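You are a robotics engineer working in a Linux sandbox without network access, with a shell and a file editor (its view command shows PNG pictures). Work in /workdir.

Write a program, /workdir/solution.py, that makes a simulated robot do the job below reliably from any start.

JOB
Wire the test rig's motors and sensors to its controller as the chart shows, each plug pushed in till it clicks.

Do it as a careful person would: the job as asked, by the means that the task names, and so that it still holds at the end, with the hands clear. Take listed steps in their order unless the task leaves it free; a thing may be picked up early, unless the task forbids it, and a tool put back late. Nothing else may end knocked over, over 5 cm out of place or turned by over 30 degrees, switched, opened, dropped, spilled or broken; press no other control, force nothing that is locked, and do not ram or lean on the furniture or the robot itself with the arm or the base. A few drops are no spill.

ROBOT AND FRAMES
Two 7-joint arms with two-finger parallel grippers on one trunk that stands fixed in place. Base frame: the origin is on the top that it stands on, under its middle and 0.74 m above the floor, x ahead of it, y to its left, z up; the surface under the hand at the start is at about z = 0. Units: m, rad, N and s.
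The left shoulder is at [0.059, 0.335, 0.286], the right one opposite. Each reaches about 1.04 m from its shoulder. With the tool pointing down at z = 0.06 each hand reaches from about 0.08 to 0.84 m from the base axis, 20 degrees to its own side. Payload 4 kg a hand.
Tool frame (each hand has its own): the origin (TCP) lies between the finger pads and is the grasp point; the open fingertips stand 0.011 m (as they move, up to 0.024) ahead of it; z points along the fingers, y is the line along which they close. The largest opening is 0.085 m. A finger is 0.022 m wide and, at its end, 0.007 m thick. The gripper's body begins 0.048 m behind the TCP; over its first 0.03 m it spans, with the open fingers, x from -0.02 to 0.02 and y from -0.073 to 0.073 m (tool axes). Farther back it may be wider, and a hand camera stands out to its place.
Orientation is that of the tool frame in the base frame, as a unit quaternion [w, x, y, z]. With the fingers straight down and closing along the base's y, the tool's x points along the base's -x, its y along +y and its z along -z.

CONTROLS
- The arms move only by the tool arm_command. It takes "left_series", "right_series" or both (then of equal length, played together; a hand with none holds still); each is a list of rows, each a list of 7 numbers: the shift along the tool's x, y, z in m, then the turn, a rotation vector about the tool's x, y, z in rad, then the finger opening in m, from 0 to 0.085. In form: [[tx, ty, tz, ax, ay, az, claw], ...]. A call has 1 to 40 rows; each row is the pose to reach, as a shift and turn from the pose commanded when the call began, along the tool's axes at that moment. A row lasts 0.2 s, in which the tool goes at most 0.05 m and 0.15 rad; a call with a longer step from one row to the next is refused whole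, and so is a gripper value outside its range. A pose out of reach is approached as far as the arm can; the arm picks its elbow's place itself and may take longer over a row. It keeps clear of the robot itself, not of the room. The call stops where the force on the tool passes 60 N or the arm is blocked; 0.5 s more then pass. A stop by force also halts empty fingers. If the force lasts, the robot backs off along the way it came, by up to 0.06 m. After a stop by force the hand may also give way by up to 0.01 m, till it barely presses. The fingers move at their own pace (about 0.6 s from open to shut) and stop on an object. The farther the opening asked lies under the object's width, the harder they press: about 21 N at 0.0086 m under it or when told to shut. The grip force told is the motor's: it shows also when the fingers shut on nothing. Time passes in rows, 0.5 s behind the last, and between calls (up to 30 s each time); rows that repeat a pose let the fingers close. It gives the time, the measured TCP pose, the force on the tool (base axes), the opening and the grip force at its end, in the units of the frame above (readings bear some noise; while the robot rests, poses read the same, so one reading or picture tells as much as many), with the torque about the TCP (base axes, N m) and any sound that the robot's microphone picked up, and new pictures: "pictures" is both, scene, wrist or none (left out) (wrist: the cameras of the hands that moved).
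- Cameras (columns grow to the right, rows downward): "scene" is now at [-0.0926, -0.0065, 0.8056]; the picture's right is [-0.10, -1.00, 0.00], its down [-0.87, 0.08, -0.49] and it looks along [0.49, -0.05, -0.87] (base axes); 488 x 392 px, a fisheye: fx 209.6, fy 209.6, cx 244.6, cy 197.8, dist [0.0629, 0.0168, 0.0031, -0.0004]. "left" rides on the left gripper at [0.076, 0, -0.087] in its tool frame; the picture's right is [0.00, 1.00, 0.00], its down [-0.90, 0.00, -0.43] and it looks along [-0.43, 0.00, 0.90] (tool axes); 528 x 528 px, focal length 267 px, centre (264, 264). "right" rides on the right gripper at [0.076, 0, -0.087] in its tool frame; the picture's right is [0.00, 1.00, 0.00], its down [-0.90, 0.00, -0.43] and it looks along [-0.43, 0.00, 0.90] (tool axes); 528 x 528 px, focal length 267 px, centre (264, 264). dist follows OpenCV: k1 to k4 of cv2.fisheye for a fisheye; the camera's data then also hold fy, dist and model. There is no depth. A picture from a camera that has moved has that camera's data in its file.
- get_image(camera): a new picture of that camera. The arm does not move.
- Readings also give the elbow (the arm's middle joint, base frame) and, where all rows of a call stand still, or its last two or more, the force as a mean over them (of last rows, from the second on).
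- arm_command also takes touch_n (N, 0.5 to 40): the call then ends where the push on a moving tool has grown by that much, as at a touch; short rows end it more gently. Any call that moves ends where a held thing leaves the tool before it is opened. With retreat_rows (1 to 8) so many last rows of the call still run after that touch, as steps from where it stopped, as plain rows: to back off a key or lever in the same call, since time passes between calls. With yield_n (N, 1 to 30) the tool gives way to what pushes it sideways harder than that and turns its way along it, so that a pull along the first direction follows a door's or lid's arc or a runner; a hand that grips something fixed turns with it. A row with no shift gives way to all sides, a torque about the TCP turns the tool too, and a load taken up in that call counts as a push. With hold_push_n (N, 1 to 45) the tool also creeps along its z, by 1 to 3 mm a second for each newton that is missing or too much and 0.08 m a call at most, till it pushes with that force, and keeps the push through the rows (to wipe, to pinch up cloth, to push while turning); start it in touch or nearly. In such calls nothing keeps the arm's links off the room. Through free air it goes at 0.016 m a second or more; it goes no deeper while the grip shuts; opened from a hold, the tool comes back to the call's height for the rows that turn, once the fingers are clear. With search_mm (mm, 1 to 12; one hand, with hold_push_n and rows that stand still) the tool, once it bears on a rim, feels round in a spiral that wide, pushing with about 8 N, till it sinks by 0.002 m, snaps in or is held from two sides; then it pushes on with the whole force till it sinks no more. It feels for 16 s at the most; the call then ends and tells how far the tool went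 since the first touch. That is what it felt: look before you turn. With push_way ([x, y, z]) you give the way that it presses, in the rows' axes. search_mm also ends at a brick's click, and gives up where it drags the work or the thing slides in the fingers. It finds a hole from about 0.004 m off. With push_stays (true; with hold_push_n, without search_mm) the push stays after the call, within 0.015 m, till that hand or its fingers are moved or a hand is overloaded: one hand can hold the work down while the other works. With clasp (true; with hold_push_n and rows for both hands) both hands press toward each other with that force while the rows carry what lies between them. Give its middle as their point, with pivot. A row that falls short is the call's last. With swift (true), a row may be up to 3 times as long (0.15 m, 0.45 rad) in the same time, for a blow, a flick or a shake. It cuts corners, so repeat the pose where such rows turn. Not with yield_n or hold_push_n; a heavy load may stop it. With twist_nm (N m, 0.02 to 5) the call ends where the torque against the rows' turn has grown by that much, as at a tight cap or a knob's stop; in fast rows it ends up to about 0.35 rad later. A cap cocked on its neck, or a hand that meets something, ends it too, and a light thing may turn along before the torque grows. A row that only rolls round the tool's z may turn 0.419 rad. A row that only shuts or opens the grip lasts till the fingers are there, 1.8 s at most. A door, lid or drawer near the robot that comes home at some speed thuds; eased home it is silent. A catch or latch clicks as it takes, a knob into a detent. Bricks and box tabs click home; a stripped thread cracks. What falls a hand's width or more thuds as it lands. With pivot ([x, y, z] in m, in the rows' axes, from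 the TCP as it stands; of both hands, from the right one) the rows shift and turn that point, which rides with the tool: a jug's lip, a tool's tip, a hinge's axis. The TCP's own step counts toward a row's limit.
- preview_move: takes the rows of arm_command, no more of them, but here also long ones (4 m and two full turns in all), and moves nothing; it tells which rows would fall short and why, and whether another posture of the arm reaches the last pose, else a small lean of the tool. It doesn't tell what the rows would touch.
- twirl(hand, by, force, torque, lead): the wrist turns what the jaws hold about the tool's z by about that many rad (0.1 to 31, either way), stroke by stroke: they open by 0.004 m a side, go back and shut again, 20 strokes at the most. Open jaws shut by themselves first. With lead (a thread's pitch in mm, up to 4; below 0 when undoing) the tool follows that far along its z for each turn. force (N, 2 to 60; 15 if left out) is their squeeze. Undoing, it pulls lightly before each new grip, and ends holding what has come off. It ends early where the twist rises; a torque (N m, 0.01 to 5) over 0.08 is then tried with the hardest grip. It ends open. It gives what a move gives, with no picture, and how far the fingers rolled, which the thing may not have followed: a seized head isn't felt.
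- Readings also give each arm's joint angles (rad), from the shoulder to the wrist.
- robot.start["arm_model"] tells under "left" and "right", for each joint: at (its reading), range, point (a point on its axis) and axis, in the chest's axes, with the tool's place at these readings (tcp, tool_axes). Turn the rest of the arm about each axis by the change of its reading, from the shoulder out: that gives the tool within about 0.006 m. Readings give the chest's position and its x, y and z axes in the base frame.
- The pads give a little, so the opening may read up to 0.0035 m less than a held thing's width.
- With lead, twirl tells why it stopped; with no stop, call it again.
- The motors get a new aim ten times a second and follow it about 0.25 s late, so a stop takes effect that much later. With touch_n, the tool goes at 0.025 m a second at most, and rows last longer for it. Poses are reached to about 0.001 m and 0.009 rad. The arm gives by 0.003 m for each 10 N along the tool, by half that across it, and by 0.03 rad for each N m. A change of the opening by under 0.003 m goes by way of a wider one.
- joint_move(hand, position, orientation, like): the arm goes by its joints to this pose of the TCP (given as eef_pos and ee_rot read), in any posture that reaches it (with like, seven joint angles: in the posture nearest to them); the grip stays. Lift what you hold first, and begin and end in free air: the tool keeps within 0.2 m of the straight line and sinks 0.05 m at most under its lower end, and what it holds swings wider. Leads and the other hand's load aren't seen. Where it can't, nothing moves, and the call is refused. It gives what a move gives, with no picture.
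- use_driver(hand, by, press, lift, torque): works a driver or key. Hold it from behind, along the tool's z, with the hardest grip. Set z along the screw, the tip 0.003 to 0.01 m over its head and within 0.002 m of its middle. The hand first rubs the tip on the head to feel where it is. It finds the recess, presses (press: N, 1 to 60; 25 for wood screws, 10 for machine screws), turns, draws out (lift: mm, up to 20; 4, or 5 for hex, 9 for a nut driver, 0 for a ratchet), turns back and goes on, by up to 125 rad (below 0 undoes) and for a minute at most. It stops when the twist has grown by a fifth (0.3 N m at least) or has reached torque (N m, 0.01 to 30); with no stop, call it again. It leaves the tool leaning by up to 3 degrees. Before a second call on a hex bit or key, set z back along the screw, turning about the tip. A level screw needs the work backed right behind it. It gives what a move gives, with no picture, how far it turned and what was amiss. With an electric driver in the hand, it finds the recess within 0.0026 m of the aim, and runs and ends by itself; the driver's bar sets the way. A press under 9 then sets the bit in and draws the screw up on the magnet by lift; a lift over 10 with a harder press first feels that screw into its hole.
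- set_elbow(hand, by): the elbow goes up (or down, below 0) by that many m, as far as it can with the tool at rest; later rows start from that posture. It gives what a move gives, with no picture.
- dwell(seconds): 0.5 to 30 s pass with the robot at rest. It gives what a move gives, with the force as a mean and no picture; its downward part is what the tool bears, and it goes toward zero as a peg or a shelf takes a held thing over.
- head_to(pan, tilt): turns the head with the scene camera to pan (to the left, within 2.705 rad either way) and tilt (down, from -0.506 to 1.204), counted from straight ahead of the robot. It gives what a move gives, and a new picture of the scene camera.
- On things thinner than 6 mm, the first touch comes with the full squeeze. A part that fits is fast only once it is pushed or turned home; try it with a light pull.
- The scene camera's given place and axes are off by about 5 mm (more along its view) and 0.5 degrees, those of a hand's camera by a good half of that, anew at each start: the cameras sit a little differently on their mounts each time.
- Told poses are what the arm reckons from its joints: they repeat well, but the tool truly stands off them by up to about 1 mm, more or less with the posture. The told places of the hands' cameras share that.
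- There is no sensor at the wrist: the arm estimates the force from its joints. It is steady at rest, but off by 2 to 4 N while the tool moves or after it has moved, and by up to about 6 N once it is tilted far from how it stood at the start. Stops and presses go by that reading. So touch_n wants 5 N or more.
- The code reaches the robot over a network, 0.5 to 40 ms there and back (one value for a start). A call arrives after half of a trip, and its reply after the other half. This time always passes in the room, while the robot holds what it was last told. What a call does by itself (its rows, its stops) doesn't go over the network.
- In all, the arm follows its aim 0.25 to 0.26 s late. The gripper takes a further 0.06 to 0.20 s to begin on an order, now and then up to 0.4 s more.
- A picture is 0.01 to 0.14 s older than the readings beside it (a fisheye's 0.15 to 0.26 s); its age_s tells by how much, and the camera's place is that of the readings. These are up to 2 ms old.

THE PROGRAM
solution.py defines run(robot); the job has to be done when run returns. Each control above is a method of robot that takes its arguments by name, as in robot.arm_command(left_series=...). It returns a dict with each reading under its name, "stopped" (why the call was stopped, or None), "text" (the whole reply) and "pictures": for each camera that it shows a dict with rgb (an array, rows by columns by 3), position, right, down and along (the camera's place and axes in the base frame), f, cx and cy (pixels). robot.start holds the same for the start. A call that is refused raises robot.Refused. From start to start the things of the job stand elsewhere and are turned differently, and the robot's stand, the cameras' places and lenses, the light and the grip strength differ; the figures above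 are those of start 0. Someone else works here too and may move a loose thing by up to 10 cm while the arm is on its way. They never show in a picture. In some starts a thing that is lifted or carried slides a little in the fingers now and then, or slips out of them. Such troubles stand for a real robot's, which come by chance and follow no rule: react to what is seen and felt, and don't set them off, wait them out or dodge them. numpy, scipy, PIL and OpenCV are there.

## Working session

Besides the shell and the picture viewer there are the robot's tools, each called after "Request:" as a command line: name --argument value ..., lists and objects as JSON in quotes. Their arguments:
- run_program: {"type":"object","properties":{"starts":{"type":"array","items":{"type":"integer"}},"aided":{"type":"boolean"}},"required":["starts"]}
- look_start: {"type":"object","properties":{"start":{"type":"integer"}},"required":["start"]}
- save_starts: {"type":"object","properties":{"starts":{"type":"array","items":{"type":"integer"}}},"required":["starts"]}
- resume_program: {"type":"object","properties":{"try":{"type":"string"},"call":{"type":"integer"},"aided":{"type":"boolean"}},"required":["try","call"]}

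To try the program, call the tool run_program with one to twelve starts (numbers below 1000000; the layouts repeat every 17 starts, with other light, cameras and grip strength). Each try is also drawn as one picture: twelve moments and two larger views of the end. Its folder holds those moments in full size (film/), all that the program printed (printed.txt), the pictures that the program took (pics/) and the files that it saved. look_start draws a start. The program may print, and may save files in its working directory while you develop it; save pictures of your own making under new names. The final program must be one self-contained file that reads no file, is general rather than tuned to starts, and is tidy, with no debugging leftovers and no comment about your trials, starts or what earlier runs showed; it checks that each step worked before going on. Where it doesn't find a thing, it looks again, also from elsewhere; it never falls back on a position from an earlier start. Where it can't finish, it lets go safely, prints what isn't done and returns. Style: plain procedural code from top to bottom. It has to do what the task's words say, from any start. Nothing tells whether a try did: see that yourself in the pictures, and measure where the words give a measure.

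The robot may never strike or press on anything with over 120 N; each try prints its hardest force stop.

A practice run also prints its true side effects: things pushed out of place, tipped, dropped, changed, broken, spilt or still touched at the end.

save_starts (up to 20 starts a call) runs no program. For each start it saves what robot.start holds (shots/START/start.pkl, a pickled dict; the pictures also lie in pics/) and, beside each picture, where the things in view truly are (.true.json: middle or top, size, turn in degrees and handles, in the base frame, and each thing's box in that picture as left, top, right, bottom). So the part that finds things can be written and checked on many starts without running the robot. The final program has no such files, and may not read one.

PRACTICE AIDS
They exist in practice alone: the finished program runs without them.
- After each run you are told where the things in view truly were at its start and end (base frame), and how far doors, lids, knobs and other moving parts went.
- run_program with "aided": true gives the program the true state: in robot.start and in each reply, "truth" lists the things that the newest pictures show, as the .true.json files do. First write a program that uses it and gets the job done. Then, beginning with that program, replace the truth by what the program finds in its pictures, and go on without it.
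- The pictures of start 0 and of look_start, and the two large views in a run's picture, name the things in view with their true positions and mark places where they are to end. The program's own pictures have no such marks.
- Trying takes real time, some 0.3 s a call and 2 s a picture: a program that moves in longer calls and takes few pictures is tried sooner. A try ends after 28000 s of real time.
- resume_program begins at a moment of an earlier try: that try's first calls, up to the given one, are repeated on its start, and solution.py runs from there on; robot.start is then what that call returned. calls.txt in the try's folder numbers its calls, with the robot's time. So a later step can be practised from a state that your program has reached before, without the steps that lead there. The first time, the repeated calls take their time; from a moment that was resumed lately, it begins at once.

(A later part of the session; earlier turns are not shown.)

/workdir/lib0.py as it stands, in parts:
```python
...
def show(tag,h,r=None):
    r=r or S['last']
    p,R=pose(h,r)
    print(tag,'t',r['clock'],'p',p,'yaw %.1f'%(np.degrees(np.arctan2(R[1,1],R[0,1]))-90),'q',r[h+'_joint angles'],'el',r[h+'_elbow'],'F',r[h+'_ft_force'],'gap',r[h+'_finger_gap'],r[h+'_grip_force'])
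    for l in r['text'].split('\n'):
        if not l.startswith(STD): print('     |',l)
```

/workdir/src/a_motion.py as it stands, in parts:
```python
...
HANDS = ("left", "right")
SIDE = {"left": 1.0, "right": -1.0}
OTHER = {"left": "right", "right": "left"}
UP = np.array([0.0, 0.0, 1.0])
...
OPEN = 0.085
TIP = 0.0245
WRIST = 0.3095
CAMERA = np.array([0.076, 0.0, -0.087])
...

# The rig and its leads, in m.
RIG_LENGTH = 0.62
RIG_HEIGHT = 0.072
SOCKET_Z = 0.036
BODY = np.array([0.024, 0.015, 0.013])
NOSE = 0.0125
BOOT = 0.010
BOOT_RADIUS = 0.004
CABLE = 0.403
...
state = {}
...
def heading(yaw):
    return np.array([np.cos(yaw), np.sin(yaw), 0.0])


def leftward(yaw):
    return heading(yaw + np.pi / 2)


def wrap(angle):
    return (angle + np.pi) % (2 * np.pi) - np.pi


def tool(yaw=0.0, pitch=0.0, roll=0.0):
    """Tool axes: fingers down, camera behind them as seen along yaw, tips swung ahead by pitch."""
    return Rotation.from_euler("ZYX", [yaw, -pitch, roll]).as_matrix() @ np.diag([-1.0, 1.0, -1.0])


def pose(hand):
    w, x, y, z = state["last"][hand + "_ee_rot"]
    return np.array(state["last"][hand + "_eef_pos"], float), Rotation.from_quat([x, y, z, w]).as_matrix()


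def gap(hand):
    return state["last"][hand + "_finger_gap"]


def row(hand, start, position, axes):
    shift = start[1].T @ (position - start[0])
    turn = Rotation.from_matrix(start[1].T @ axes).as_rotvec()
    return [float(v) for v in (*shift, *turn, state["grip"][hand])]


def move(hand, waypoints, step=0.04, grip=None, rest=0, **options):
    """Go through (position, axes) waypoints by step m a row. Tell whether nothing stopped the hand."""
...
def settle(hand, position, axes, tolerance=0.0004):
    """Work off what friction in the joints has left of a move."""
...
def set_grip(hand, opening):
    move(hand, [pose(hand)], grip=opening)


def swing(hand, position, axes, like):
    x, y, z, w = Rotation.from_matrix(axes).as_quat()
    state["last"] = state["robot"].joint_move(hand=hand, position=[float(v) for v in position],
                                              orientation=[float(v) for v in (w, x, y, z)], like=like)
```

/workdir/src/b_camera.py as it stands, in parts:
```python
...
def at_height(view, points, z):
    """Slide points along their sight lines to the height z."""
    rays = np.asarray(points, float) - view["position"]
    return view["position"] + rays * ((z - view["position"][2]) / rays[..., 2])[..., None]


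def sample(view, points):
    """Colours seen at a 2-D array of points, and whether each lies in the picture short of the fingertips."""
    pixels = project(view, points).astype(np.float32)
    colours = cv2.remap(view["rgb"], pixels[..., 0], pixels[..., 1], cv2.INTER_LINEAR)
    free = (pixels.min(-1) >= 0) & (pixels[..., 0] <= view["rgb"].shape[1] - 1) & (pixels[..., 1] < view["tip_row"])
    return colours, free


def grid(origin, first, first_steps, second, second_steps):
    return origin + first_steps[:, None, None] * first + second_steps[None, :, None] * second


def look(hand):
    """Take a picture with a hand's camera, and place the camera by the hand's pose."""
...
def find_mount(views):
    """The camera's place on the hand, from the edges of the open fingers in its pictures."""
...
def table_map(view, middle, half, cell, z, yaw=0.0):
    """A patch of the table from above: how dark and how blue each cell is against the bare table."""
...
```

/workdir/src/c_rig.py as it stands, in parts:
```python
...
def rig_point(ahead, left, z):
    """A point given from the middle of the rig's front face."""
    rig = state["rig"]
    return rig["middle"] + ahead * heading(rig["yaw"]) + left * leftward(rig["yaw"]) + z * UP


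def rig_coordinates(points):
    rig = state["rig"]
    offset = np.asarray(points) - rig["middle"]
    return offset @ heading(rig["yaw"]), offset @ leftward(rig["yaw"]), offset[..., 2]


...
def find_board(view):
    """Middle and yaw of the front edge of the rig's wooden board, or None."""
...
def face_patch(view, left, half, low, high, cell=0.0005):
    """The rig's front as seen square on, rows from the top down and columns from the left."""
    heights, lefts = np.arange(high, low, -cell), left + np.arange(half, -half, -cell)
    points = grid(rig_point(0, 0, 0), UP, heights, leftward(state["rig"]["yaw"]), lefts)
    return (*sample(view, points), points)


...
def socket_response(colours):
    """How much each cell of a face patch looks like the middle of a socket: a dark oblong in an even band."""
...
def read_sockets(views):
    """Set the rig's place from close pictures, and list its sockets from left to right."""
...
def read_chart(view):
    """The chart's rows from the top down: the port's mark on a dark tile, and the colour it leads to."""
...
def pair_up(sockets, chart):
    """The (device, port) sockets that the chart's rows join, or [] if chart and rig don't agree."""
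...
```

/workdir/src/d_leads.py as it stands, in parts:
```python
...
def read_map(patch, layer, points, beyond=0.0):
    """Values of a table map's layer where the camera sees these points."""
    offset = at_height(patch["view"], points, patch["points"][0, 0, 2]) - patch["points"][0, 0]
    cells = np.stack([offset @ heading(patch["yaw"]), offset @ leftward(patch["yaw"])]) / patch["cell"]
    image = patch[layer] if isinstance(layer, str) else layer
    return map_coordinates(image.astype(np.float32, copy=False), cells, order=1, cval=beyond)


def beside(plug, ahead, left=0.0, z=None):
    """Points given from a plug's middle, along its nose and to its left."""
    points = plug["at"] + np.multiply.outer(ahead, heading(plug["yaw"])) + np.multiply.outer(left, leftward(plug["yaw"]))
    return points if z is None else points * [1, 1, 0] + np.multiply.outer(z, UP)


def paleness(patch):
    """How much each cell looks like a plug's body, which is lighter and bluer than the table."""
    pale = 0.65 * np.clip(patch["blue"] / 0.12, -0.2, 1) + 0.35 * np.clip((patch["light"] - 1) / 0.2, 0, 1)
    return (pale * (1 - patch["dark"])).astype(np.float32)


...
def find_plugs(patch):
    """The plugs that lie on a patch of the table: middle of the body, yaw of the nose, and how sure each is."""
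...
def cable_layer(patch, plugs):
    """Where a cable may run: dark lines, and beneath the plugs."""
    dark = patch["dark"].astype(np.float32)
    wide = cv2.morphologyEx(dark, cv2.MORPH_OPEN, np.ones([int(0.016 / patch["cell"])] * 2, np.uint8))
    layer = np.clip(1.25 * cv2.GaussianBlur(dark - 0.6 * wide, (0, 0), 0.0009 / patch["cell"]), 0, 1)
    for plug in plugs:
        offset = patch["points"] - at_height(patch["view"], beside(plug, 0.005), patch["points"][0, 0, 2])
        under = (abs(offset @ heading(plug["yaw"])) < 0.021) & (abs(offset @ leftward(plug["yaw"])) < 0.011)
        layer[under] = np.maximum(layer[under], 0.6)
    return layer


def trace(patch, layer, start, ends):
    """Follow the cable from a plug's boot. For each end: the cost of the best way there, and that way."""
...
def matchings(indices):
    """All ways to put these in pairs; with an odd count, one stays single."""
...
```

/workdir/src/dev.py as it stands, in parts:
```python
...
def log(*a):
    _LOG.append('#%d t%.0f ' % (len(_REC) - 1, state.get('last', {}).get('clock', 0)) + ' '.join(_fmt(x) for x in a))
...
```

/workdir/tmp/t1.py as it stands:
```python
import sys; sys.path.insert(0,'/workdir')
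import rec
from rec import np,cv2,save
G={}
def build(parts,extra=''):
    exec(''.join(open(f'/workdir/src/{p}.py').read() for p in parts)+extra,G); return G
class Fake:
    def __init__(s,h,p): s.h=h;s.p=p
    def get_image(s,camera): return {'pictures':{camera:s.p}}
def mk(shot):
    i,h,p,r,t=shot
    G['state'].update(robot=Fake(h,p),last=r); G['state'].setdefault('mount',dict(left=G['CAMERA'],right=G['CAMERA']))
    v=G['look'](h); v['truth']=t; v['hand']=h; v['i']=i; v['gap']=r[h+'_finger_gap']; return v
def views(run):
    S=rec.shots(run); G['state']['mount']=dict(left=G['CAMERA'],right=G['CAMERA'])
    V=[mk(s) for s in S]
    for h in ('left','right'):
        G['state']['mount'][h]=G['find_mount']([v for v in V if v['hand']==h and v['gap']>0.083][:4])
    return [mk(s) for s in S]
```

```bash
cd /workdir; python - <<'E'
s=open('src/d_leads.py').read()
s=s.replace('''    layer = np.clip(1.25 * cv2.GaussianBlur(dark - 0.6 * wide, (0, 0), 0.0009 / patch["cell"]), 0, 1)
''','''    layer = cv2.GaussianBlur(dark - 0.6 * wide, (0, 0), 0.0009 / patch["cell"])
    crest = patch["open"] & (layer > 0.3) & (layer > 0.85 * maximum_filter(layer, 3))
    layer = np.clip(layer / (np.percentile(layer[crest], 15) if crest.any() else 1), 0, 1)
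''')
open('src/d_leads.py','w').write(s)
E
python tmp/t3.py | cut -c1-140 | sed -n '3,4p;11,12p'
cat > src/e_plan.py <<'E'

# ---------------------------------------------------------------- what the hands can do

def seat(socket, short=0.0):
    """A plug's place in a socket, or so many m short of it."""
    return {"at": rig_point(-BODY[0] / 2 - short, socket["left"], SOCKET_Z), "yaw": state["rig"]["yaw"]}


def grasp_pose(thing, pitch, roll=0.0):
    """The hand's pose for taking a plug, or a spot of cable, from the table."""
    axes = tool(thing["yaw"], pitch, roll)
    if thing.get("cable"):
        tips = beside(thing, 0.0, 0.0, 0.0006 + 0.011 * abs(np.sin(pitch)))
    else:
        low = max(0.0038, 0.0012 + (PICK_GAP / 2 + 0.007) * abs(np.sin(roll)))
        tips = beside(thing, -0.004, 0.0, low + 0.011 * abs(np.sin(pitch)))
    return tips - TIP * axes[:, 2], axes


def carrying_pose(plug, pitch):
    """The hand's pose when the plug that it took from the table is at this place."""
    position, axes = grasp_pose(plug, pitch)
    return position + (plug["at"][2] - BODY[2] / 2) * UP, axes


def box_distance(coordinates, low, high):
    outside = np.maximum(np.array(low) - coordinates, coordinates - np.array(high))
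    return np.linalg.norm(np.maximum(outside, 0), axis=-1).min()


def within_reach(hand, position, axes):
    """Whether an arm reaches a pose, with room between the hand and the robot's own mast and arms."""
    wrist = position - WRIST * axes[:, 2]
    yaw = wrap(np.arctan2(axes[1, 1], axes[0, 1]) - np.pi / 2 + SIDE[hand] * 1.3)
    if not 0.265 < np.linalg.norm(wrist - state["shoulder"][hand]) < 0.715 or abs(yaw) > 2.2:
        return False
    points = position + np.vstack([HAND_OUTLINE, WRIST_OUTLINE]) @ axes.T
    posts = [(np.zeros(3), 0.06)] + [(shoulder, 0.065) for shoulder in state["shoulder"].values()]
    return all(np.linalg.norm((points - post)[:, :2], axis=1).min() > radius for post, radius in posts)


def clear_of_rig(position, axes):
    """Whether the hand has room beside the rig and the plugs in it, and stays over the work area."""
    points = np.stack(rig_coordinates(position + HAND_OUTLINE @ axes.T), 1)
    end = RIG_LENGTH / 2
    boxes = [((0, -end, 0), (0.3, end, RIG_HEIGHT)), ((0.015, -end, 0), (0.3, end, 0.088))]
    boxes += [((-0.036, socket["left"] - 0.009, 0), (0, socket["left"] + 0.009, SOCKET_Z + 0.008))
              for socket in state["sockets"] if socket["filled"]]
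    return abs(points[:, 1]).max() < 0.49 and min(box_distance(points, *box) for box in boxes) > 0.004


def can_take(hand, thing, pitch, roll=0.0):
    position, axes = grasp_pose(thing, pitch, roll)
    return (clear_of_rig(position, axes) and within_reach(hand, position, axes)
            and within_reach(hand, position + 0.08 * UP, axes))


def can_insert(hand, socket, pitch):
    return pitch >= 0 and all(within_reach(hand, *carrying_pose(seat(socket, short), pitch))
                              for short in (-0.004, STAND_OFF))


def direct_grips(plug, socket):
    """The (hand, pitch) with which one hand can take a plug and push it into a socket."""
    return [(hand, pitch) for pitch in PITCHES for hand in HANDS
            if can_insert(hand, socket, pitch) and can_take(hand, plug, pitch)]


def crowding(patch, plugs, thing):
    """What lies in the fingers' way round a plug or a spot of cable: 0 for nothing, 1 or more if it is blocked."""
    middle, inner, outer = (0.0, 0.005, 0.017) if thing.get("cable") else (-0.004, 0.0105, 0.021)
    ahead, left = np.meshgrid(middle + np.linspace(-0.013, 0.013, 14), np.linspace(inner, outer, 8))
    under_fingers = beside(thing, np.vstack([ahead, ahead]), np.vstack([left, -left]), 0.003)
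    cables = (read_map(patch, "dark", under_fingers) > 0.6).mean()
    blocked = 0.0
    for other in plugs:
        offset = beside(other, *np.meshgrid(np.linspace(-0.02, 0.024, 12), [-0.007, 0, 0.007])) - thing["at"]
        near = (abs(offset @ heading(thing["yaw"]) - middle) < 0.013) & (abs(offset @ leftward(thing["yaw"])) < outer + 0.004)
        if near.any() and np.linalg.norm(other["at"] - thing["at"]) > 0.004:
            blocked = 1.0
    if thing.get("cable"):
        return blocked + 25 * cables
    top = beside(thing, *np.meshgrid(np.linspace(-0.009, 0.010, 14), np.linspace(-0.005, 0.005, 8)), BODY[2])
    return blocked + min(2 * cables, 0.4) + min(12 * (read_map(patch, "dark", top) > 0.4).mean(), 1.0)


def free_room(scene, plug, way):
    """For each cell of the table, the distance to the nearest thing other than this lead."""
    patch = scene["patch"]
    taken = ((patch["dark"] > 0.5) | (cv2.blur(paleness(patch), (3, 3)) > 0.45) | ~patch["open"]).astype(np.uint8)
    own = [(beside(plug, ahead), 0.011) for ahead in (-0.012, 0.0, 0.012, 0.02)]
    for point, radius in own + [(point, 0.0045) for point in way[:40]]:
        offset = at_height(patch["view"], point, patch["points"][0, 0, 2]) - patch["points"][0, 0]
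        cell = [int(round(offset @ axis / patch["cell"])) for axis in (leftward(patch["yaw"]), heading(patch["yaw"]))]
        cv2.circle(taken, cell, int(round(radius / patch["cell"])), 0, -1)
    return cv2.distanceTransform(1 - taken, cv2.DIST_L2, 5) * patch["cell"]


def moved_along(thing, plug, spot):
    """Where a thing that rides with a plug gets to when the plug goes to a spot."""
    turn = wrap(spot["yaw"] - plug["yaw"])
    offset = Rotation.from_euler("z", turn).apply(thing["at"] - plug["at"])
    return dict(thing, at=spot["at"] + offset, yaw=wrap(thing["yaw"] + turn))


def clear_spot(scene, task, hand, held, pitch):
    """A free place to lay a plug, from which a hand can take it to its socket."""
    plug, way = task["plug"], task["way"]
    room = free_room(scene, plug, way)
    anchor = way[min(len(way) - 1, 30 + int(np.linalg.norm(held["at"] - plug["at"]) / 0.007))]
    slack = np.linalg.norm(plug["at"] - anchor)
    spots = []
    for offset in (np.indices((21, 21)).reshape(2, -1).T - 10) * 0.018:
        at = plug["at"] + [*offset, 0.0]
        spot = {"at": at, "yaw": np.arctan2(*(at - anchor)[1::-1])}
        tethered = task["anchor"] and np.linalg.norm(at - seat(task["anchor"], 0.07)["at"]) > 0.34
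        if tethered or np.linalg.norm(offset) < 0.035 or abs(wrap(spot["yaw"] - plug["yaw"])) > 1.3:
            continue
        free = read_map(scene["patch"], room, beside(spot, np.linspace(-0.025, 0.02, 5))).min()
        spots.append((2.0 * np.linalg.norm(offset) + 3.0 * max(0, slack - np.linalg.norm(at - anchor))
                      + 40 * max(0, 0.035 - free) + 15 * max(0, rig_coordinates(at)[0] + 0.11), spot))
    for _, spot in sorted(spots, key=lambda entry: entry[0]):
        margins = [dict(spot, at=spot["at"] + 0.015 * heading(turn)) for turn in np.arange(4) * np.pi / 2]
        if can_take(hand, moved_along(held, plug, spot), pitch) and all(direct_grips(m, task["socket"]) for m in margins):
            return spot
    return None


def options(scene, task):
    """Ways to get on with a task: push its plug in, or first shift it by its body or by its cable."""
    plug, way = task["plug"], task["way"]
    found = []
    crowded = crowding(scene["patch"], scene["plugs"], plug)
    if not task["doubtful"]:
        for hand, pitch in direct_grips(plug, task["socket"]):
            found.append((crowded + abs(pitch - PITCHES[0]), "insert", plug, hand, pitch, 0.0))
    for hand in HANDS:
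        leans = sorted(((pitch, roll) for pitch in PITCHES + (-0.15, -0.3) for roll in (0, 0.17, -0.17, 0.33, -0.33)),
                       key=lambda lean: abs(lean[0] - PITCHES[0]) + abs(lean[1]))
        for pitch, roll in [lean for lean in leans if can_take(hand, plug, *lean)][:2]:
            found.append((0.45 + crowded + 0.5 * abs(pitch - PITCHES[0]) + 0.5 * abs(roll), "shift", plug, hand, pitch, roll))
    for k in range(5, min(len(way) - 3, 45), 2):
        spot = {"at": way[k] * [1, 1, 0] + 0.002 * UP, "yaw": np.arctan2(*(way[k - 3] - way[k + 3])[1::-1]), "cable": True}
        crowded = crowding(scene["patch"], scene["plugs"], spot)
        for hand in HANDS:
            if crowded < 1 and can_take(hand, spot, 0.0):
                found.append((0.75 + 0.008 * k + crowded, "shift", spot, hand, 0.0, 0.0))
    plans = []
    for cost, action, held, hand, pitch, roll in found:
        cost += sum(0.35 for at, tried in state["failures"] if tried == action and np.linalg.norm(at - held["at"]) < 0.015)
        plans.append(dict(task, cost=task["cost"] + cost, action=action, held=held, hand=hand, pitch=pitch, roll=roll))
    return plans


# ---------------------------------------------------------------- which plug goes where

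def survey_table(hand):
    """Look down on the table till all loose plugs show."""
    scenes = []
    for ahead, left, z in ((-0.135, 0, 0.35), (-0.12, 0, 0.47), (-0.135, 0.15, 0.37), (-0.135, -0.15, 0.37)):
        position = rig_point(ahead, left, z)
        position[0] = max(position[0], 0.19)
        bring(hand, position, tool(), OPEN)
        view = look(hand)
        patch = table_map(view, rig_point(-0.14, 0, 0), (0.23, 0.52), 0.0015, BODY[2] / 2)
        for socket in state["sockets"]:
            socket["filled"] = socket["filled"] and holds_plug(view, socket)
        filled = [seat(socket)["at"] for socket in state["sockets"] if socket["filled"]]
        plugs = [plug for plug in find_plugs(patch)
                 if all(np.linalg.norm(at_height(view, plug["at"], SOCKET_Z) - at) > 0.014 for at in filled)]
        loose = len(state["sockets"]) - len(filled)
        scenes.append({"patch": patch, "plugs": plugs[:loose]})
        if len(plugs) >= loose:
            break
    return max(scenes, key=lambda scene: len(scene["plugs"]))


def holds_plug(view, socket):
    """Whether a plug's pale body and black boot stand in front of a socket."""
    plug, offsets = seat(socket), np.linspace(-0.003, 0.003, 5)
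    body = sample(view, beside(plug, *np.meshgrid(2 * offsets, offsets), SOCKET_Z + BODY[2] / 2))[0].mean(2)
    boot = sample(view, beside(plug, *np.meshgrid(offsets - 0.018, 1.5 * offsets)))[0].mean(2)
    return bool(boot.min(0).mean() < 0.62 * np.median(body))


def straight_way(plug):
    return beside(plug, -BODY[0] / 2 - BOOT - 0.005 * np.arange(1, 10))


def list_tasks(scene):
    """What could be done next: the free end of a half-wired lead, else the first end of any loose lead."""
    patch, plugs = scene["patch"], scene["plugs"]
    layer = cable_layer(patch, plugs)
    ways = [trace(patch, layer, plug, plugs) for plug in plugs]
    costs = np.array([[cost for cost, _ in each] for each in ways]).reshape(len(plugs), len(plugs))
    costs = (costs + costs.T) / 2

    def best_matching(indices):
        return min((sum(costs[pair] for pair in pairs), pairs) for pairs in matchings(indices))

    tasks = []
    for pair in state["pairs"]:
        if pair[0]["filled"] != pair[1]["filled"] and plugs:
            anchor, socket = pair if pair[0]["filled"] else pair[::-1]
            from_socket = trace(patch, layer, seat(anchor), plugs)
            totals = np.array([from_socket[k][0] + 0.5 * best_matching([i for i in range(len(plugs)) if i != k])[0]
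                               + 3.0 * any(np.linalg.norm(plug["at"] - at) < 0.008 for at in state["lay_before"])
                               for k, plug in enumerate(plugs)])
            k = totals.argmin()
            way = straight_way(plugs[k]) if from_socket[k][1] is None else from_socket[k][1][::-1]
            doubtful = np.sum(totals < totals[k] + 2.0) > 1 and state["doubts"] < 2
            tasks.append({"plug": plugs[k], "way": way, "socket": socket, "anchor": anchor, "doubtful": doubtful,
                          "cost": 0.0, "totals": totals})
    if tasks:
        return tasks
    waiting = [pair for pair in state["pairs"] if not pair[0]["filled"] and not pair[1]["filled"]]
    partners = dict(best_matching(list(range(len(plugs))))[1])
    partners.update({b: a for a, b in partners.items()})
    for side in (1, -1):
        on_side = [pair for pair in waiting if side * (pair[0]["left"] - pair[1]["left"]) > 0]
        if not on_side:
            continue
        pair = max(on_side, key=lambda sockets: side * sockets[1]["left"])
        for k, plug in enumerate(plugs):
            way = ways[k][partners[k]][1] if k in partners else None
            far_end = beside(plug, -CABLE) if way is None else way[-1]
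            way = straight_way(plug) if way is None else way
            toward = np.sign(rig_coordinates(plug["at"])[1] - rig_coordinates(far_end)[1])
            socket = max(pair, key=lambda each: toward * each["left"])
            pushed = max(0.0, 0.33 - np.linalg.norm(far_end - seat(socket, 0.05)["at"]))
            nearest = max(rig_coordinates(point)[0] for point in (plug["at"], far_end, *way))
            behind = rig_coordinates(far_end)[0] > -0.015
            tasks.append({"plug": plug, "way": way, "socket": socket, "anchor": None, "doubtful": False,
                          "cost": 4 * pushed + 10 * min(-nearest, 0.10) + 2 * -nearest + 1.5 * behind})
    return tasks

E
cat > src/f_skills.py <<'E'

# ---------------------------------------------------------------- handling

def park_pose(hand):
    return np.array([0.55, 0.24 * SIDE[hand], 0.58]), tool(0.0, 0.7)


def rise(hand, z):
    position, axes = pose(hand)
    return [(position + (z - position[2]) * UP, axes)] if position[2] < z else []


def park(hand):
    if np.linalg.norm(pose(hand)[0] - park_pose(hand)[0]) > 0.02:
        move(hand, rise(hand, 0.17) + [(np.array([0.36, 0.05 * SIDE[hand], 0.36]), tool(0.0, 0.2)), park_pose(hand)])


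def bring(hand, position, axes, grip=None):
    """Take an empty hand to a pose by way of the free air over the table, the other hand out of the way."""
    park(OTHER[hand])
    path = rise(hand, 0.17) if np.linalg.norm((pose(hand)[0] - position)[:2]) > 0.04 else []
    if path and grip == OPEN:
        move(hand, path)
        path = []
    if position[2] < 0.17 and (path or pose(hand)[0][2] > 0.165):
        path.append((position + (0.17 - position[2]) * UP, axes))
    return move(hand, path + [(position, axes)], grip=grip, rest=1)


def would_reach(hand, poses):
    start = pose(hand)
    try:
        reply = state["robot"].preview_move(**{hand + "_series": [row(hand, start, *each) for each in poses]})
    except state["robot"].Refused:
        return False
    return "fall short" not in reply["text"]


def choose_plan(scene, tasks):
    plans = sorted((plan for task in tasks for plan in options(scene, task)), key=lambda plan: plan["cost"])
    for plan in plans[:25]:
        hand, held, pitch = plan["hand"], plan["held"], plan["pitch"]
        if plan["action"] == "insert":
            ends = [carrying_pose(seat(plan["socket"], short), pitch) for short in (STAND_OFF, -0.004)]
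        else:
            plan["spot"] = clear_spot(scene, plan, hand, held, pitch)
            if plan["spot"] is None:
                continue
            ends = [grasp_pose(moved_along(held, plan["plug"], plan["spot"]), pitch)]
        position, axes = grasp_pose(held, pitch, plan["roll"])
        above = (position + 0.09 * UP, axes)
        park(OTHER[hand])
        if would_reach(hand, [above, (position, axes), above, (ends[0][0] + 0.06 * UP, ends[0][1])] + ends):
            return plan
    return None


def look_closely(hand, thing, pitch, roll):
    """Hover over a plug or a spot of cable and find it anew; None if it has gone or is hemmed in."""
    position, axes = grasp_pose(thing, pitch, roll)
    if not bring(hand, position + 0.065 * UP + 0.012 * heading(thing["yaw"]), axes,
                 CABLE_GAP if thing.get("cable") else PICK_GAP):
        return None
    patch = table_map(look(hand), beside(thing, -0.03), (0.09, 0.09), 0.0008, BODY[2] / 2, thing["yaw"])
    plugs = find_plugs(patch)
    if thing.get("cable"):
        along, across = np.linspace(-0.012, 0.012, 9), np.linspace(-0.0012, 0.0012, 3)
        trials = [dict(thing, at=beside(thing, 0.0, left), yaw=thing["yaw"] + turn)
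                  for left in np.arange(-0.006, 0.0061, 0.0005) for turn in np.arange(-0.3, 0.31, 0.06)]
        darkness = [read_map(patch, 1 - patch["light"], beside(trial, *np.meshgrid(along, across))).mean() for trial in trials]
        found = trials[int(np.argmax(darkness))] if max(darkness) > 0.35 else None
    else:
        found = min((plug for plug in plugs if np.linalg.norm(plug["at"] - thing["at"]) < 0.011
                     and abs(wrap(plug["yaw"] - thing["yaw"])) < 0.35),
                    key=lambda plug: np.linalg.norm(plug["at"] - thing["at"]), default=None)
    if found is None or (crowding(patch, plugs, found) >= 1 and state["stuck"] < 4):
        return None
    return found


def let_go(hand, opening=PICK_GAP):
    set_grip(hand, opening)
    position, axes = pose(hand)
    move(hand, [(position + 0.02 * UP, axes)], step=0.01)
    move(hand, rise(hand, 0.12), step=0.03)


def take(hand, thing, pitch, roll):
    """Close the fingers on a plug or a spot of cable. Give it as last seen, or None if it isn't held."""
    thing = look_closely(hand, thing, pitch, roll)
    if thing is None:
        return None
    position, axes = grasp_pose(thing, pitch, roll)
    move(hand, [(position + 0.05 * UP, axes), (position + 0.018 * UP, axes)], step=0.015)
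    settle(hand, position + 0.018 * UP, axes, 0.0008)
    if not move(hand, [(position, axes)], step=0.005, touch_n=9) and pose(hand)[0][2] > position[2] + 0.0015:
        move(hand, rise(hand, 0.12), step=0.02)
        return None
    set_grip(hand, 0.0)
    low, high = (0.0005, 0.0045) if thing.get("cable") else (0.011, 0.0162)
    if not low < gap(hand) < high:
        let_go(hand, CABLE_GAP if thing.get("cable") else PICK_GAP)
        return None
    return thing


def boot_in_hand(hand, view, hold):
    """How far the start of the held plug's boot shows ahead of where it should, along the plug."""
    position, axes = pose(hand)
    ahead = np.arange(-0.012, 0.012, 0.0002)
    start = position + axes @ hold["middle"] + axes @ (hold["top"] * BOOT_RADIUS - hold["nose"] * BODY[0] / 2)
    points = grid(start, axes @ hold["nose"], ahead, axes[:, 1], np.linspace(-0.001, 0.001, 5))
    light = np.log(sample(view, points)[0].mean((1, 2)) + 10)
    sums = np.concatenate([[0], np.cumsum(light)])
    rise_at = sums[20:] - 2 * sums[10:-10] + sums[:-20]
    return ahead[9 + rise_at.argmax()] + 0.0001


def hold_of(hand, plug):
    """Where a plug that has just been gripped on the table sits in the hand, in the tool's axes."""
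    position, axes = pose(hand)
    nose, top = axes.T @ heading(plug["yaw"]) * [1, 0, 1], axes.T @ UP * [1, 0, 1]
    hold = {"middle": axes.T @ (plug["at"] - position) * [1, 0, 1],
            "nose": nose / np.linalg.norm(nose), "top": top / np.linalg.norm(top)}
    hold["middle"] = hold["middle"] + boot_in_hand(hand, look(hand), hold) * hold["nose"]
    return hold


def holding_pose(hold, plug):
    """The hand's pose that brings the held plug to this place."""
    axes = np.stack([heading(plug["yaw"]), leftward(plug["yaw"]), UP], 1) @ np.array([hold["nose"], [0, 1, 0], hold["top"]])
    return plug["at"] - axes @ hold["middle"], axes


def lift_path(hand, thing, z):
    """Up from the table and a little back along the cable; from beside the rig, first out in front of it."""
    position, axes = pose(hand)
    ahead = rig_coordinates(thing["at"])[0]
    out = max(0.0, ahead + 0.085) * -heading(state["rig"]["yaw"])
    path = [(position + 0.006 * UP, axes)]
    if ahead > -0.025:
        path.append((position + 0.018 * UP + out, axes))
    return path + [(position + out + (z - thing["at"][2]) * UP - 0.015 * heading(thing["yaw"]), axes)]


def shift(plan):
    """Take a plug by its body or its cable and lay it on a clear spot."""
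    hand, pitch = plan["hand"], plan["pitch"]
    held = take(hand, plan["held"], pitch, plan["roll"])
    if held is None:
        return False
    position, axes = grasp_pose(moved_along(plan["held"], plan["plug"], plan["spot"]), pitch)
    z = 0.02 if held.get("cable") else 0.04
    path = lift_path(hand, held, z) + [(position + z * UP, axes)]
    carried = move(hand, path, step=0.012)
    if carried:
        move(hand, [(position + 0.002 * UP, axes)], step=0.005, touch_n=8)
    let_go(hand, CABLE_GAP if held.get("cable") else PICK_GAP)
    return carried


def lay_down(hand, hold, plug):
    """Put the held plug back on the table, in front of the rig."""
    position, axes = holding_pose(hold, plug)
    move(hand, [(pose(hand)[0] - 0.02 * heading(state["rig"]["yaw"]), pose(hand)[1])], step=0.01)
    move(hand, rise(hand, 0.10) + [(position + 0.07 * UP, axes), (position + 0.025 * UP, axes)], step=0.02)
    move(hand, [(position + 0.002 * UP, axes)], step=0.005, touch_n=8)
    let_go(hand)


def socket_ahead(view, socket):
    """The middle of the socket that shows between the fingers, or None."""
    colours, _, points = face_patch(view, socket["left"], 0.022, SOCKET_Z - 0.02, SOCKET_Z + 0.02)
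    contrast, solid = socket_response(colours)
    offset = points - rig_point(0, socket["left"], SOCKET_Z)
    near = (abs(offset @ leftward(state["rig"]["yaw"])) < 0.007) & (abs(offset[..., 2]) < 0.007)
    best = np.unravel_index(np.argmax(np.where(near, contrast, -1)), contrast.shape)
    return at_height(view, points[best], SOCKET_Z) if solid[best] > 0.0 else None


def clicked():
    return "snap" in state["last"]["text"] or "click" in state["last"]["text"]


def push_in(hand, hold, home):
    """Push the held plug home, feeling for the socket if it meets the rim. Tell whether it clicked."""
    position, axes = holding_pose(hold, home)
    way = heading(home["yaw"])
    move(hand, [(position - (NOSE + 0.005) * way, axes)], step=0.005)
    settle(hand, position - (NOSE + 0.005) * way, axes)
    move(hand, [(position + 0.006 * way, axes)], step=0.002, touch_n=14)
    if not clicked():
        state["last"] = state["robot"].arm_command(
            **{hand + "_series": [row(hand, pose(hand), *pose(hand))] * 3}, hold_push_n=15, search_mm=4,
            push_way=[float(v) for v in hold["nose"]])
    return clicked()


def insert(plan):
    """Take a plug from the table and push it into its socket till it clicks."""
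    hand, socket = plan["hand"], plan["socket"]
    plug = take(hand, plan["plug"], plan["pitch"], 0.0)
    if plug is None:
        return False
    hold = hold_of(hand, plug)
    position, axes = holding_pose(hold, seat(socket, STAND_OFF))
    path = lift_path(hand, plug, CARRY_Z) + [(position + (CARRY_Z - SOCKET_Z) * UP, axes), (position, axes)]
    if not move(hand, path, step=0.02, rest=1) or gap(hand) < 0.011:
        let_go(hand)
        return False
    view = look(hand)
    slid = boot_in_hand(hand, view, hold)
    mouth = socket_ahead(view, socket)
    log("slid", slid, "mouth", None if mouth is None else np.array(rig_coordinates(mouth)) - [0, socket["left"], 0])
    if mouth is not None and abs(slid) < 0.004:
        home = {"at": mouth - BODY[0] / 2 * heading(state["rig"]["yaw"]), "yaw": state["rig"]["yaw"]}
        socket["filled"] = push_in(hand, hold, home)
        log("end", socket["filled"], pose(hand)[0] - holding_pose(hold, home)[0], np.array(state["last"][hand + "_ft_force"]))
    if socket["filled"]:
        let_go(hand, RELEASE_GAP)
    else:
        lay_down(hand, hold, plug)
    return socket["filled"]


# ---------------------------------------------------------------- the job

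def ready_hands():
    """Turn both wrists over, so that they can swing to either end of a lead, and find each camera's mount."""
    for hand in sorted(HANDS, key=lambda each: -SIDE[each] * pose(each)[0][1]):
        move(hand, [(np.array([0.42, 0.24 * SIDE[hand], 0.42]), tool())], grip=OPEN)
    for hand in HANDS:
        views = [look(hand)]
        for x, y, z, like in ((0.45, 0.22, 0.42, -0.8), (0.45, 0.22, 0.42, None), (0.38, 0.12, 0.45, -0.8),
                              (0.50, 0.30, 0.50, -0.8), (0.38, 0.12, 0.45, None), (0.50, 0.30, 0.50, None)):
            q = state["last"][hand + "_joint angles"]
            posture = [0.0, 0.3, like, 1.3] if like else q[:4]
            try:
                swing(hand, [x, y * SIDE[hand], z], tool(), [*posture, -2.9, -1.6, -0.5])
                break
            except state["robot"].Refused:
                continue
        move(hand, [park_pose(hand)], rest=1)
        state["mount"][hand] = find_mount(views + [look(hand)])


def view_from(position, axes):
    """A picture from a pose, by the hand that reaches it best."""
    for hand in sorted(HANDS, key=lambda each: SIDE[each] * position[1]):
        if within_reach(hand, position, axes):
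            bring(hand, position, axes, OPEN)
            return [look(hand)]
    return []


def find_rig():
    for x, y, z in ((0.21, 0.02, 0.42), (0.21, 0.15, 0.46), (0.21, -0.15, 0.46), (0.30, 0.0, 0.50)):
        for view in view_from(np.array([x, y, z]), tool()):
            state["rig"] = find_board(view)
            if state["rig"]:
                return True
    return False


def read_job():
    """Find the rig's sockets and pair them as the chart shows, looking from more places till both agree."""
    chart, views = [], []
    for lefts, ahead, pitch in (((0.18, 0.0, -0.18), 0.12, 0.5), ((0.24, 0.08, -0.08, -0.24), 0.10, 0.65),
                                ((0.13, -0.13), 0.16, 0.4)):
        if not find_rig():
            continue
        yaw = state["rig"]["yaw"]
        for view in view_from(rig_point(ahead, 0, 0.36), tool(yaw, pitch)):
            chart = max(read_chart(view), chart, key=len)
        for left in lefts:
            views += view_from(rig_point(-0.05, left, 0.13), tool(yaw, 0.35))
        state["sockets"] = [dict(socket, filled=False) for socket in read_sockets(views)]
        state["pairs"] = pair_up(state["sockets"], chart)
        if state["pairs"]:
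            return True
    return False


def working_hand():
    return min(HANDS, key=lambda hand: pose(hand)[0][2])


def wire():
    for _ in range(45):
        scene = survey_table(working_hand())
        if all(socket["filled"] for socket in state["sockets"]) or state["stuck"] > 8:
            return
        plan = choose_plan(scene, list_tasks(scene))
        if plan is None:
            state["stuck"] += 3
            continue
        log("PLAN", plan["action"], plan["hand"], plan["held"], "pitch", plan["pitch"], plan["roll"], "socket", plan["socket"]["left"], "cost", plan["cost"], plan.get("totals"), plan.get("spot"))
        if plan["anchor"] is None:
            state["lay_before"], state["doubts"] = [plug["at"] for plug in scene["plugs"]], 0
        state["doubts"] += plan["doubtful"]
        worked = insert(plan) if plan["action"] == "insert" else shift(plan)
        state["stuck"] = 0 if worked and plan["action"] == "insert" else state["stuck"] + 1
        if not worked:
            state["failures"].append((plan["held"]["at"], plan["action"]))


def run(robot):
    chest = np.array(robot.start["chest position"], float)
    state.clear()
    state.update(robot=robot, last=robot.start, grip={hand: OPEN for hand in HANDS}, mount={hand: CAMERA for hand in HANDS},
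                 shoulder={hand: chest + [0.06, 0.333 * SIDE[hand], 0.0] for hand in HANDS},
                 sockets=[], pairs=[], failures=[], lay_before=[], doubts=0, stuck=0)
    ready_hands()
    if not read_job():
        print("Not done: the rig's sockets and the chart could not be read.")
    else:
        wire()
    for hand in HANDS:
        park(hand)
    print([socket["filled"] for socket in state["sockets"]])
E
python - <<'E'
s=open('/workdir/src/a_motion.py').read()
s=s.replace('''
# The rig and its leads''','''HAND_OUTLINE = np.array([[sx * x, sy * y, TIP - back] for sx in (-1, 1) for sy in (-1, 1) for x, y, back in (
    (0.011, 0.019, 0.0), (0.011, 0.025, 0.01), (0.011, 0.032, 0.03), (0.018, 0.048, 0.042), (0.018, 0.054, 0.055),
    (0.018, 0.060, 0.07), (0.018, 0.067, 0.085), (0.04, 0.04, 0.10))] + [[0.10, y, -0.075] for y in (-0.03, 0.03)])
WRIST_OUTLINE = np.array([[0.045 * np.cos(a), 0.045 * np.sin(a), z] for a in np.arange(8) * np.pi / 4 for z in (-0.15, -0.33)])
PICK_GAP = 0.023
RELEASE_GAP = 0.021
CABLE_GAP = 0.013
PITCHES = (0.08, 0.0, 0.18, 0.3)
CARRY_Z = 0.08
STAND_OFF = 0.036

# The rig and its leads''')
open('/workdir/src/a_motion.py','w').write(s)
E
cat > build.sh <<'E'
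#!/bin/bash
cd /workdir
cat src/a_motion.py src/b_camera.py src/c_rig.py src/d_leads.py src/e_plan.py src/f_skills.py > main.py
(cat main.py; echo "_WATCH=('take','would_reach','find_board','find_mount','let_go','push_in','look_closely')"; cat src/dev.py; [ -n "$1" ] && cat "$1") > solution.py
python -c "import solution"
E
chmod +x build.sh; ./build.sh
python - <<'E'
import sys,time; sys.path.insert(0,'/workdir/tmp')
from t1 import *
build(['a_motion','b_camera','c_rig','d_leads','e_plan','f_skills']); globals().update({k:v for k,v in G.items() if k[0]!='_'})
for s in (1,3,5,7,10,15):
    V=views(f'006_start{s}'); R=[v for v in V if v['hand']=='right']
    state['rig']=find_board(R[1]); read_sockets(R[3:6])
    so=[dict(left=l,filled=False) for l in (0.265,0.185,0.066,0.033,0,-0.033,-0.066,-0.135,-0.2,-0.265)]
    state.update(sockets=so,pairs=[(so[1],so[2]),(so[0],so[3]),(so[9],so[4]),(so[7],so[5]),(so[8],so[6])],failures=[],lay_before=[],doubts=0,stuck=0,shoulder={h:np.array([0.06,0.333*SIDE[h],0.286]) for h in HANDS})
    m=table_map(R[7],rig_point(-0.14,0,0),(0.23,0.52),0.0015,0.0065); scene=dict(patch=m,plugs=find_plugs(m))
    t0=time.time(); T=list_tasks(scene); t1=time.time(); P=sorted((p for t in T for p in options(scene,t)),key=lambda p:p['cost']); t2=time.time()
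    print(s,len(T),len(P),'%.1f %.1f'%(t1-t0,t2-t1),[[h[0] for h in HANDS if can_insert(h,k,0.08)] for k in so])
    for p in P[:2]:
        print('   %.2f'%p['cost'],p['action'],p['hand'],np.array(rig_coordinates(p['held']['at']))[:2],p['held'].get('cable'),p['pitch'],p['roll'],p['socket']['left'],clear_spot(scene,p,p['hand'],p['held'],p['pitch']) if p['action']=='shift' else '')
E
```

```text
1 right 10 err [-2.3 -0.4 -0.2] [3.4 3.2 1.7] sure 0.95 t 1.0 3.1 [0.6 0.6 0.6 0.7 0.8] margin 22.5 [80, 80, 80, 80, 80]
1 left 10 err [-2.5  1.2  0.2] [4.3 3.2 3.4] sure 0.92 t 1.0 3.2 [0.7 0.7 0.7 0.7 0.8] margin 22.4 [80, 80, 79, 80, 80]
10 right 10 err [-2.1 -0.4 -0.5] [4.2 2.7 2.2] sure 0.88 t 0.9 3.3 [0.6 0.4 0.8 0.5 0.6] margin 22.6 [80, 80, 80, 80, 80]
10 left 10 err [-2.4  0.6 -0.1] [5.7 3.4 1. ] sure 0.86 t 0.9 3.5 [0.4 0.6 0.6 0.8 0.8] margin 21.9 [80, 80, 80, 80, 79]
1 20 390 2.8 0.8 [['l', 'r'], ['l', 'r'], ['l', 'r'], ['l', 'r'], ['l', 'r'], ['l', 'r'], ['l', 'r'], ['l', 'r'], ['l', 'r'], ['l', 'r']]
   0.79 insert right [-0.0819  0.2126] None 0.08 0.0 0.185 
   0.80 insert left [-0.0711 -0.2256] None 0.08 0.0 -0.2 
3 20 324 2.9 0.7 [['r'], ['l', 'r'], ['l', 'r'], ['l', 'r'], ['l', 'r'], ['l', 'r'], ['l', 'r'], ['l', 'r'], ['l', 'r'], ['l', 'r']]
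   0.89 shift left [-0.0583 -0.2234] None 0.08 0.17 -0.2 {'at': array([ 0.2654, -0.2442,  0.0065]), 'yaw': np.float64(-1.8978880281149206)}
   0.93 shift left [-0.0583 -0.2234] None 0.0 0.17 -0.2 {'at': array([ 0.2654, -0.2442,  0.0065]), 'yaw': np.float64(-1.8978880281149206)}
5 20 232 3.1 0.7 [['r'], ['l', 'r'], ['l', 'r'], ['l', 'r'], ['l', 'r'], ['l', 'r'], ['l', 'r'], ['l', 'r'], ['l', 'r'], ['l', 'r']]
   0.81 insert left [-0.082  -0.2713] None 0.08 0.0 -0.2 
   0.83 insert right [-0.0689  0.1672] None 0.08 0.0 0.185 
7 20 232 3.4 0.7 [['l', 'r'], ['l', 'r'], ['l', 'r'], ['l', 'r'], ['l', 'r'], ['l', 'r'], ['l', 'r'], ['l'], ['l'], []]
   0.98 shift right [-0.0366  0.1694] None 0.08 -0.33 0.185 {'at': array([0.1316, 0.1092, 0.0065]), 'yaw': np.float64(2.2317268601844793)}
   0.99 shift left [-0.041  -0.2704] None 0.08 0.33 -0.2 {'at': array([ 0.2357, -0.3666,  0.0065]), 'yaw': np.float64(-1.89084313141176)}
10 20 250 3.2 0.7 [['l', 'r'], ['l', 'r'], ['l', 'r'], ['l', 'r'], ['l', 'r'], ['l', 'r'], ['l', 'r'], ['l'], ['l'], []]
   0.39 insert left [-0.0792 -0.3028] None 0.18 0.0 -0.2 
   0.51 insert left [-0.0792 -0.3028] None 0.3 0.0 -0.2 
15 22 300 3.5 0.7 [['l'], ['l', 'r'], ['l', 'r'], ['l', 'r'], ['l', 'r'], ['l', 'r'], ['l', 'r'], ['l', 'r'], ['l', 'r'], ['l', 'r']]
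   0.57 insert right [-0.0759  0.1862] None 0.08 0.0 0.185 
   0.65 insert right [-0.0759  0.1862] None 0.0 0.0 0.185 
```

```bash
cd /workdir; sed -i 's/PITCHES = (0.08, 0.0, 0.18, 0.3)/PITCHES = (0.08, 0.0, 0.18, 0.3, 0.42)/' src/a_motion.py; sed -i 's/if not 0.265 < np.linalg.norm(wrist - state\["shoulder"\]\[hand\]) < 0.715/if not 0.26 < np.linalg.norm(wrist - state["shoulder"][hand]) < 0.718/; s/10 \* min(-nearest, 0.10)/18 * min(-nearest, 0.09)/' src/e_plan.py; ./build.sh
```

```text
(no output)
```

Request:
run_program --starts '[0,1,10,12]' --aided true

```text
start 0: the program ran to its end; ended at 701 s after 417 calls; force stops 0; side effects: none; picture: runs/007_start0/film.png
truly, at the start (base frame, m): black lead middle [0.16, -0.123, 0.003]; lead plug middle [0.088, 0.084, 0.007], turned 16.0 degrees; lead plug middle [0.186, -0.334, 0.007], turned 171.0 degrees; black lead middle [0.15, 0.028, 0.004]; lead plug middle [0.184, 0.243, 0.007], turned 2.0 degrees; lead plug middle [0.102, -0.185, 0.007], turned 178.0 degrees; black lead middle [0.217, 0.031, 0.003]; lead plug middle [0.22, 0.253, 0.007], turned -1.0 degrees; lead plug middle [0.216, -0.19, 0.007], turned -180.0 degrees; black lead middle [0.242, -0.035, 0.003]; lead plug middle [0.244, 0.187, 0.007], turned -1.0 degrees; black lead middle [0.286, -0.038, 0.003]; lead plug middle [0.281, 0.184, 0.007], turned 1.0 degrees; lead plug middle [0.291, -0.259, 0.007], turned -179.0 degrees; wiring chart middle [0.582, -0.005, 0.133], turned -88.0 degrees; test rig middle [0.401, -0.029, 0.043], turned -92.0 degrees
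truly, at the end (base frame, m): black lead middle [0.233, -0.034, 0.013]; lead plug middle [0.29, 0.155, 0.007], turned -89.0 degrees; lead plug middle [0.209, -0.247, 0.007], turned -161.0 degrees; black lead middle [0.238, -0.088, 0.016]; lead plug middle [0.351, -0.035, 0.036], turned -90.0 degrees; lead plug middle [0.351, -0.138, 0.036], turned -90.0 degrees; black lead middle [0.26, 0.118, 0.014]; lead plug middle [0.349, 0.262, 0.036], turned -87.0 degrees; lead plug middle [0.35, 0.03, 0.036], turned -89.0 degrees; black lead middle [0.266, -0.086, 0.016]; lead plug middle [0.351, -0.068, 0.036], turned -90.0 degrees; lead plug middle [0.351, -0.202, 0.036], turned -90.0 degrees; black lead middle [0.275, 0.084, 0.015]; lead plug middle [0.349, 0.183, 0.036], turned -90.0 degrees; lead plug middle [0.35, 0.063, 0.036], turned -90.0 degrees
[False, False, False, False, False, False, False, False, False, False]

start 1: the program ran to its end; ended at 371 s after 216 calls; force stops 0; side effects: none; picture: runs/007_start1/film.png
truly, at the start (base frame, m): black lead middle [0.208, -0.042, 0.003]; lead plug middle [0.206, 0.177, 0.007], turned -5.0 degrees; lead plug middle [0.244, -0.259, 0.007], turned -170.0 degrees; black lead middle [0.23, 0.054, 0.004]; lead plug middle [0.244, 0.274, 0.007], turned 0.0 degrees; lead plug middle [0.186, -0.162, 0.007], turned 161.0 degrees; black lead middle [0.274, -0.02, 0.003]; lead plug middle [0.274, 0.202, 0.007], turned 0.0 degrees; lead plug middle [0.274, -0.241, 0.007], turned -180.0 degrees; black lead middle [0.31, 0.02, 0.003]; lead plug middle [0.31, 0.242, 0.007], turned 0.0 degrees; lead plug middle [0.31, -0.201, 0.007], turned -180.0 degrees; black lead middle [0.351, 0.017, 0.003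]; lead plug middle [0.347, 0.238, 0.007], turned 1.0 degrees; lead plug middle [0.354, -0.205, 0.007], turned -179.0 degrees; test rig middle [0.448, 0.024, 0.043], turned -91.0 degrees
truly, at the end (base frame, m): black lead middle [0.311, 0.135, 0.027]; lead plug middle [0.385, 0.29, 0.036], turned -88.0 degrees; lead plug middle [0.379, 0.058, 0.036], turned -91.0 degrees; black lead middle [0.283, -0.024, 0.022]; lead plug middle [0.377, -0.007, 0.036], turned -92.0 degrees; lead plug middle [0.375, -0.109, 0.036], turned -92.0 degrees; black lead middle [0.272, -0.076, 0.015]; lead plug middle [0.377, -0.04, 0.036], turned -92.0 degrees; lead plug middle [0.371, -0.174, 0.036], turned -92.0 degrees; black lead middle [0.299, 0.096, 0.02]; lead plug middle [0.383, 0.21, 0.036], turned -90.0 degrees; lead plug middle [0.38, 0.092, 0.036], turned -91.0 degrees; black lead middle [0.354, 0.027, 0.003]; lead plug middle [0.37, 0.247, 0.007], turned -9.0 degrees; lead plug middle [0.354, -0.195, 0.007], turned 178.0 degrees
[True, True, True, True, False, True, True, True, True, False]

start 10: the program ran to its end; ended at 801 s after 434 calls; force stops 0; side effects: none; picture: runs/007_start10/film.png
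truly, at the start (base frame, m): black lead middle [0.127, -0.02, 0.003]; lead plug middle [0.137, 0.201, 0.007], turned -3.0 degrees; lead plug middle [0.117, -0.242, 0.007], turned 177.0 degrees; black lead middle [0.231, 0.022, 0.003]; lead plug middle [0.266, 0.24, 0.007], turned -8.0 degrees; lead plug middle [0.194, -0.194, 0.007], turned 177.0 degrees; black lead middle [0.297, -0.183, 0.004]; lead plug middle [0.329, 0.035, 0.007], turned -7.0 degrees; lead plug middle [0.277, -0.402, 0.007], turned -178.0 degrees; black lead middle [0.229, -0.096, 0.003]; lead plug middle [0.268, 0.122, 0.007], turned -10.0 degrees; lead plug middle [0.186, -0.313, 0.007], turned 167.0 degrees; black lead middle [0.296, -0.077, 0.003]; lead plug middle [0.296, 0.143, 0.007], turned -8.0 degrees; lead plug middle [0.298, -0.298, 0.007], turned 173.0 degrees; wiring chart middle [0.59, -0.074, 0.133], turned -91.0 degrees
truly, at the end (base frame, m): black lead middle [0.228, 0.035, 0.018]; lead plug middle [0.342, 0.091, 0.036], turned -89.0 degrees; lead plug middle [0.344, -0.028, 0.036], turned -89.0 degrees; black lead middle [0.244, -0.163, 0.014]; lead plug middle [0.236, -0.217, 0.014], turned -166.0 degrees; lead plug middle [0.348, -0.229, 0.036], turned -89.0 degrees; black lead middle [0.228, -0.172, 0.014]; lead plug middle [0.285, -0.045, 0.009], turned -60.0 degrees; lead plug middle [0.349, -0.293, 0.036], turned -91.0 degrees; black lead middle [0.258, -0.095, 0.003]; lead plug middle [0.266, 0.122, 0.007], turned 13.0 degrees; lead plug middle [0.189, -0.303, 0.007], turned 158.0 degrees; black lead middle [0.277, 0.006, 0.023]; lead plug middle [0.339, 0.17, 0.036], turned -86.0 degrees; lead plug middle [0.343, -0.062, 0.036], turned -84.0 degrees
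[True, True, True, True, False, False, False, True, False, False]

start 12: the program ran to its end; ended at 513 s after 278 calls; force stops 0; side effects: none; picture: runs/007_start12/film.png
truly, at the start (base frame, m): black lead middle [0.169, 0.128, 0.003]; lead plug middle [0.2, 0.347, 0.007], turned -8.0 degrees; lead plug middle [0.137, -0.092, 0.007], turned 172.0 degrees; black lead middle [0.236, 0.218, 0.003]; lead plug middle [0.228, 0.439, 0.007], turned 2.0 degrees; lead plug middle [0.246, -0.004, 0.007], turned -177.0 degrees; black lead middle [0.246, 0.033, 0.003]; lead plug middle [0.273, 0.253, 0.007], turned -7.0 degrees; lead plug middle [0.219, -0.187, 0.007], turned 173.0 degrees; black lead middle [0.284, 0.054, 0.003]; lead plug middle [0.312, 0.274, 0.007], turned -7.0 degrees; lead plug middle [0.256, -0.166, 0.007], turned 173.0 degrees; black lead middle [0.377, -0.02, 0.003]; lead plug middle [0.34, 0.198, 0.007], turned 10.0 degrees; lead plug middle [0.414, -0.239, 0.007], turned -170.0 degrees; cleaning caddy middle [0.38, 0.585, 0.023], turned -90.0 degrees
truly, at the end (base frame, m): black lead middle [0.271, 0.04, 0.018]; lead plug middle [0.383, 0.096, 0.036], turned -87.0 degrees; lead plug middle [0.388, -0.007, 0.036], turned -87.0 degrees; black lead middle [0.273, 0.267, 0.018]; lead plug middle [0.37, 0.393, 0.036], turned -87.0 degrees; lead plug middle [0.38, 0.161, 0.037], turned -87.0 degrees; black lead middle [0.297, 0.005, 0.014]; lead plug middle [0.382, 0.128, 0.036], turned -87.0 degrees; lead plug middle [0.395, -0.137, 0.036], turned -88.0 degrees; black lead middle [0.29, 0.203, 0.017]; lead plug middle [0.373, 0.313, 0.036], turned -86.0 degrees; lead plug middle [0.379, 0.194, 0.036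], turned -88.0 degrees; black lead middle [0.314, 0.039, 0.019]; lead plug middle [0.385, 0.063, 0.036], turned -87.0 degrees; lead plug middle [0.391, -0.072, 0.036], turned -88.0 degrees
[True, True, True, True, True, True, True, True, True, True]
```

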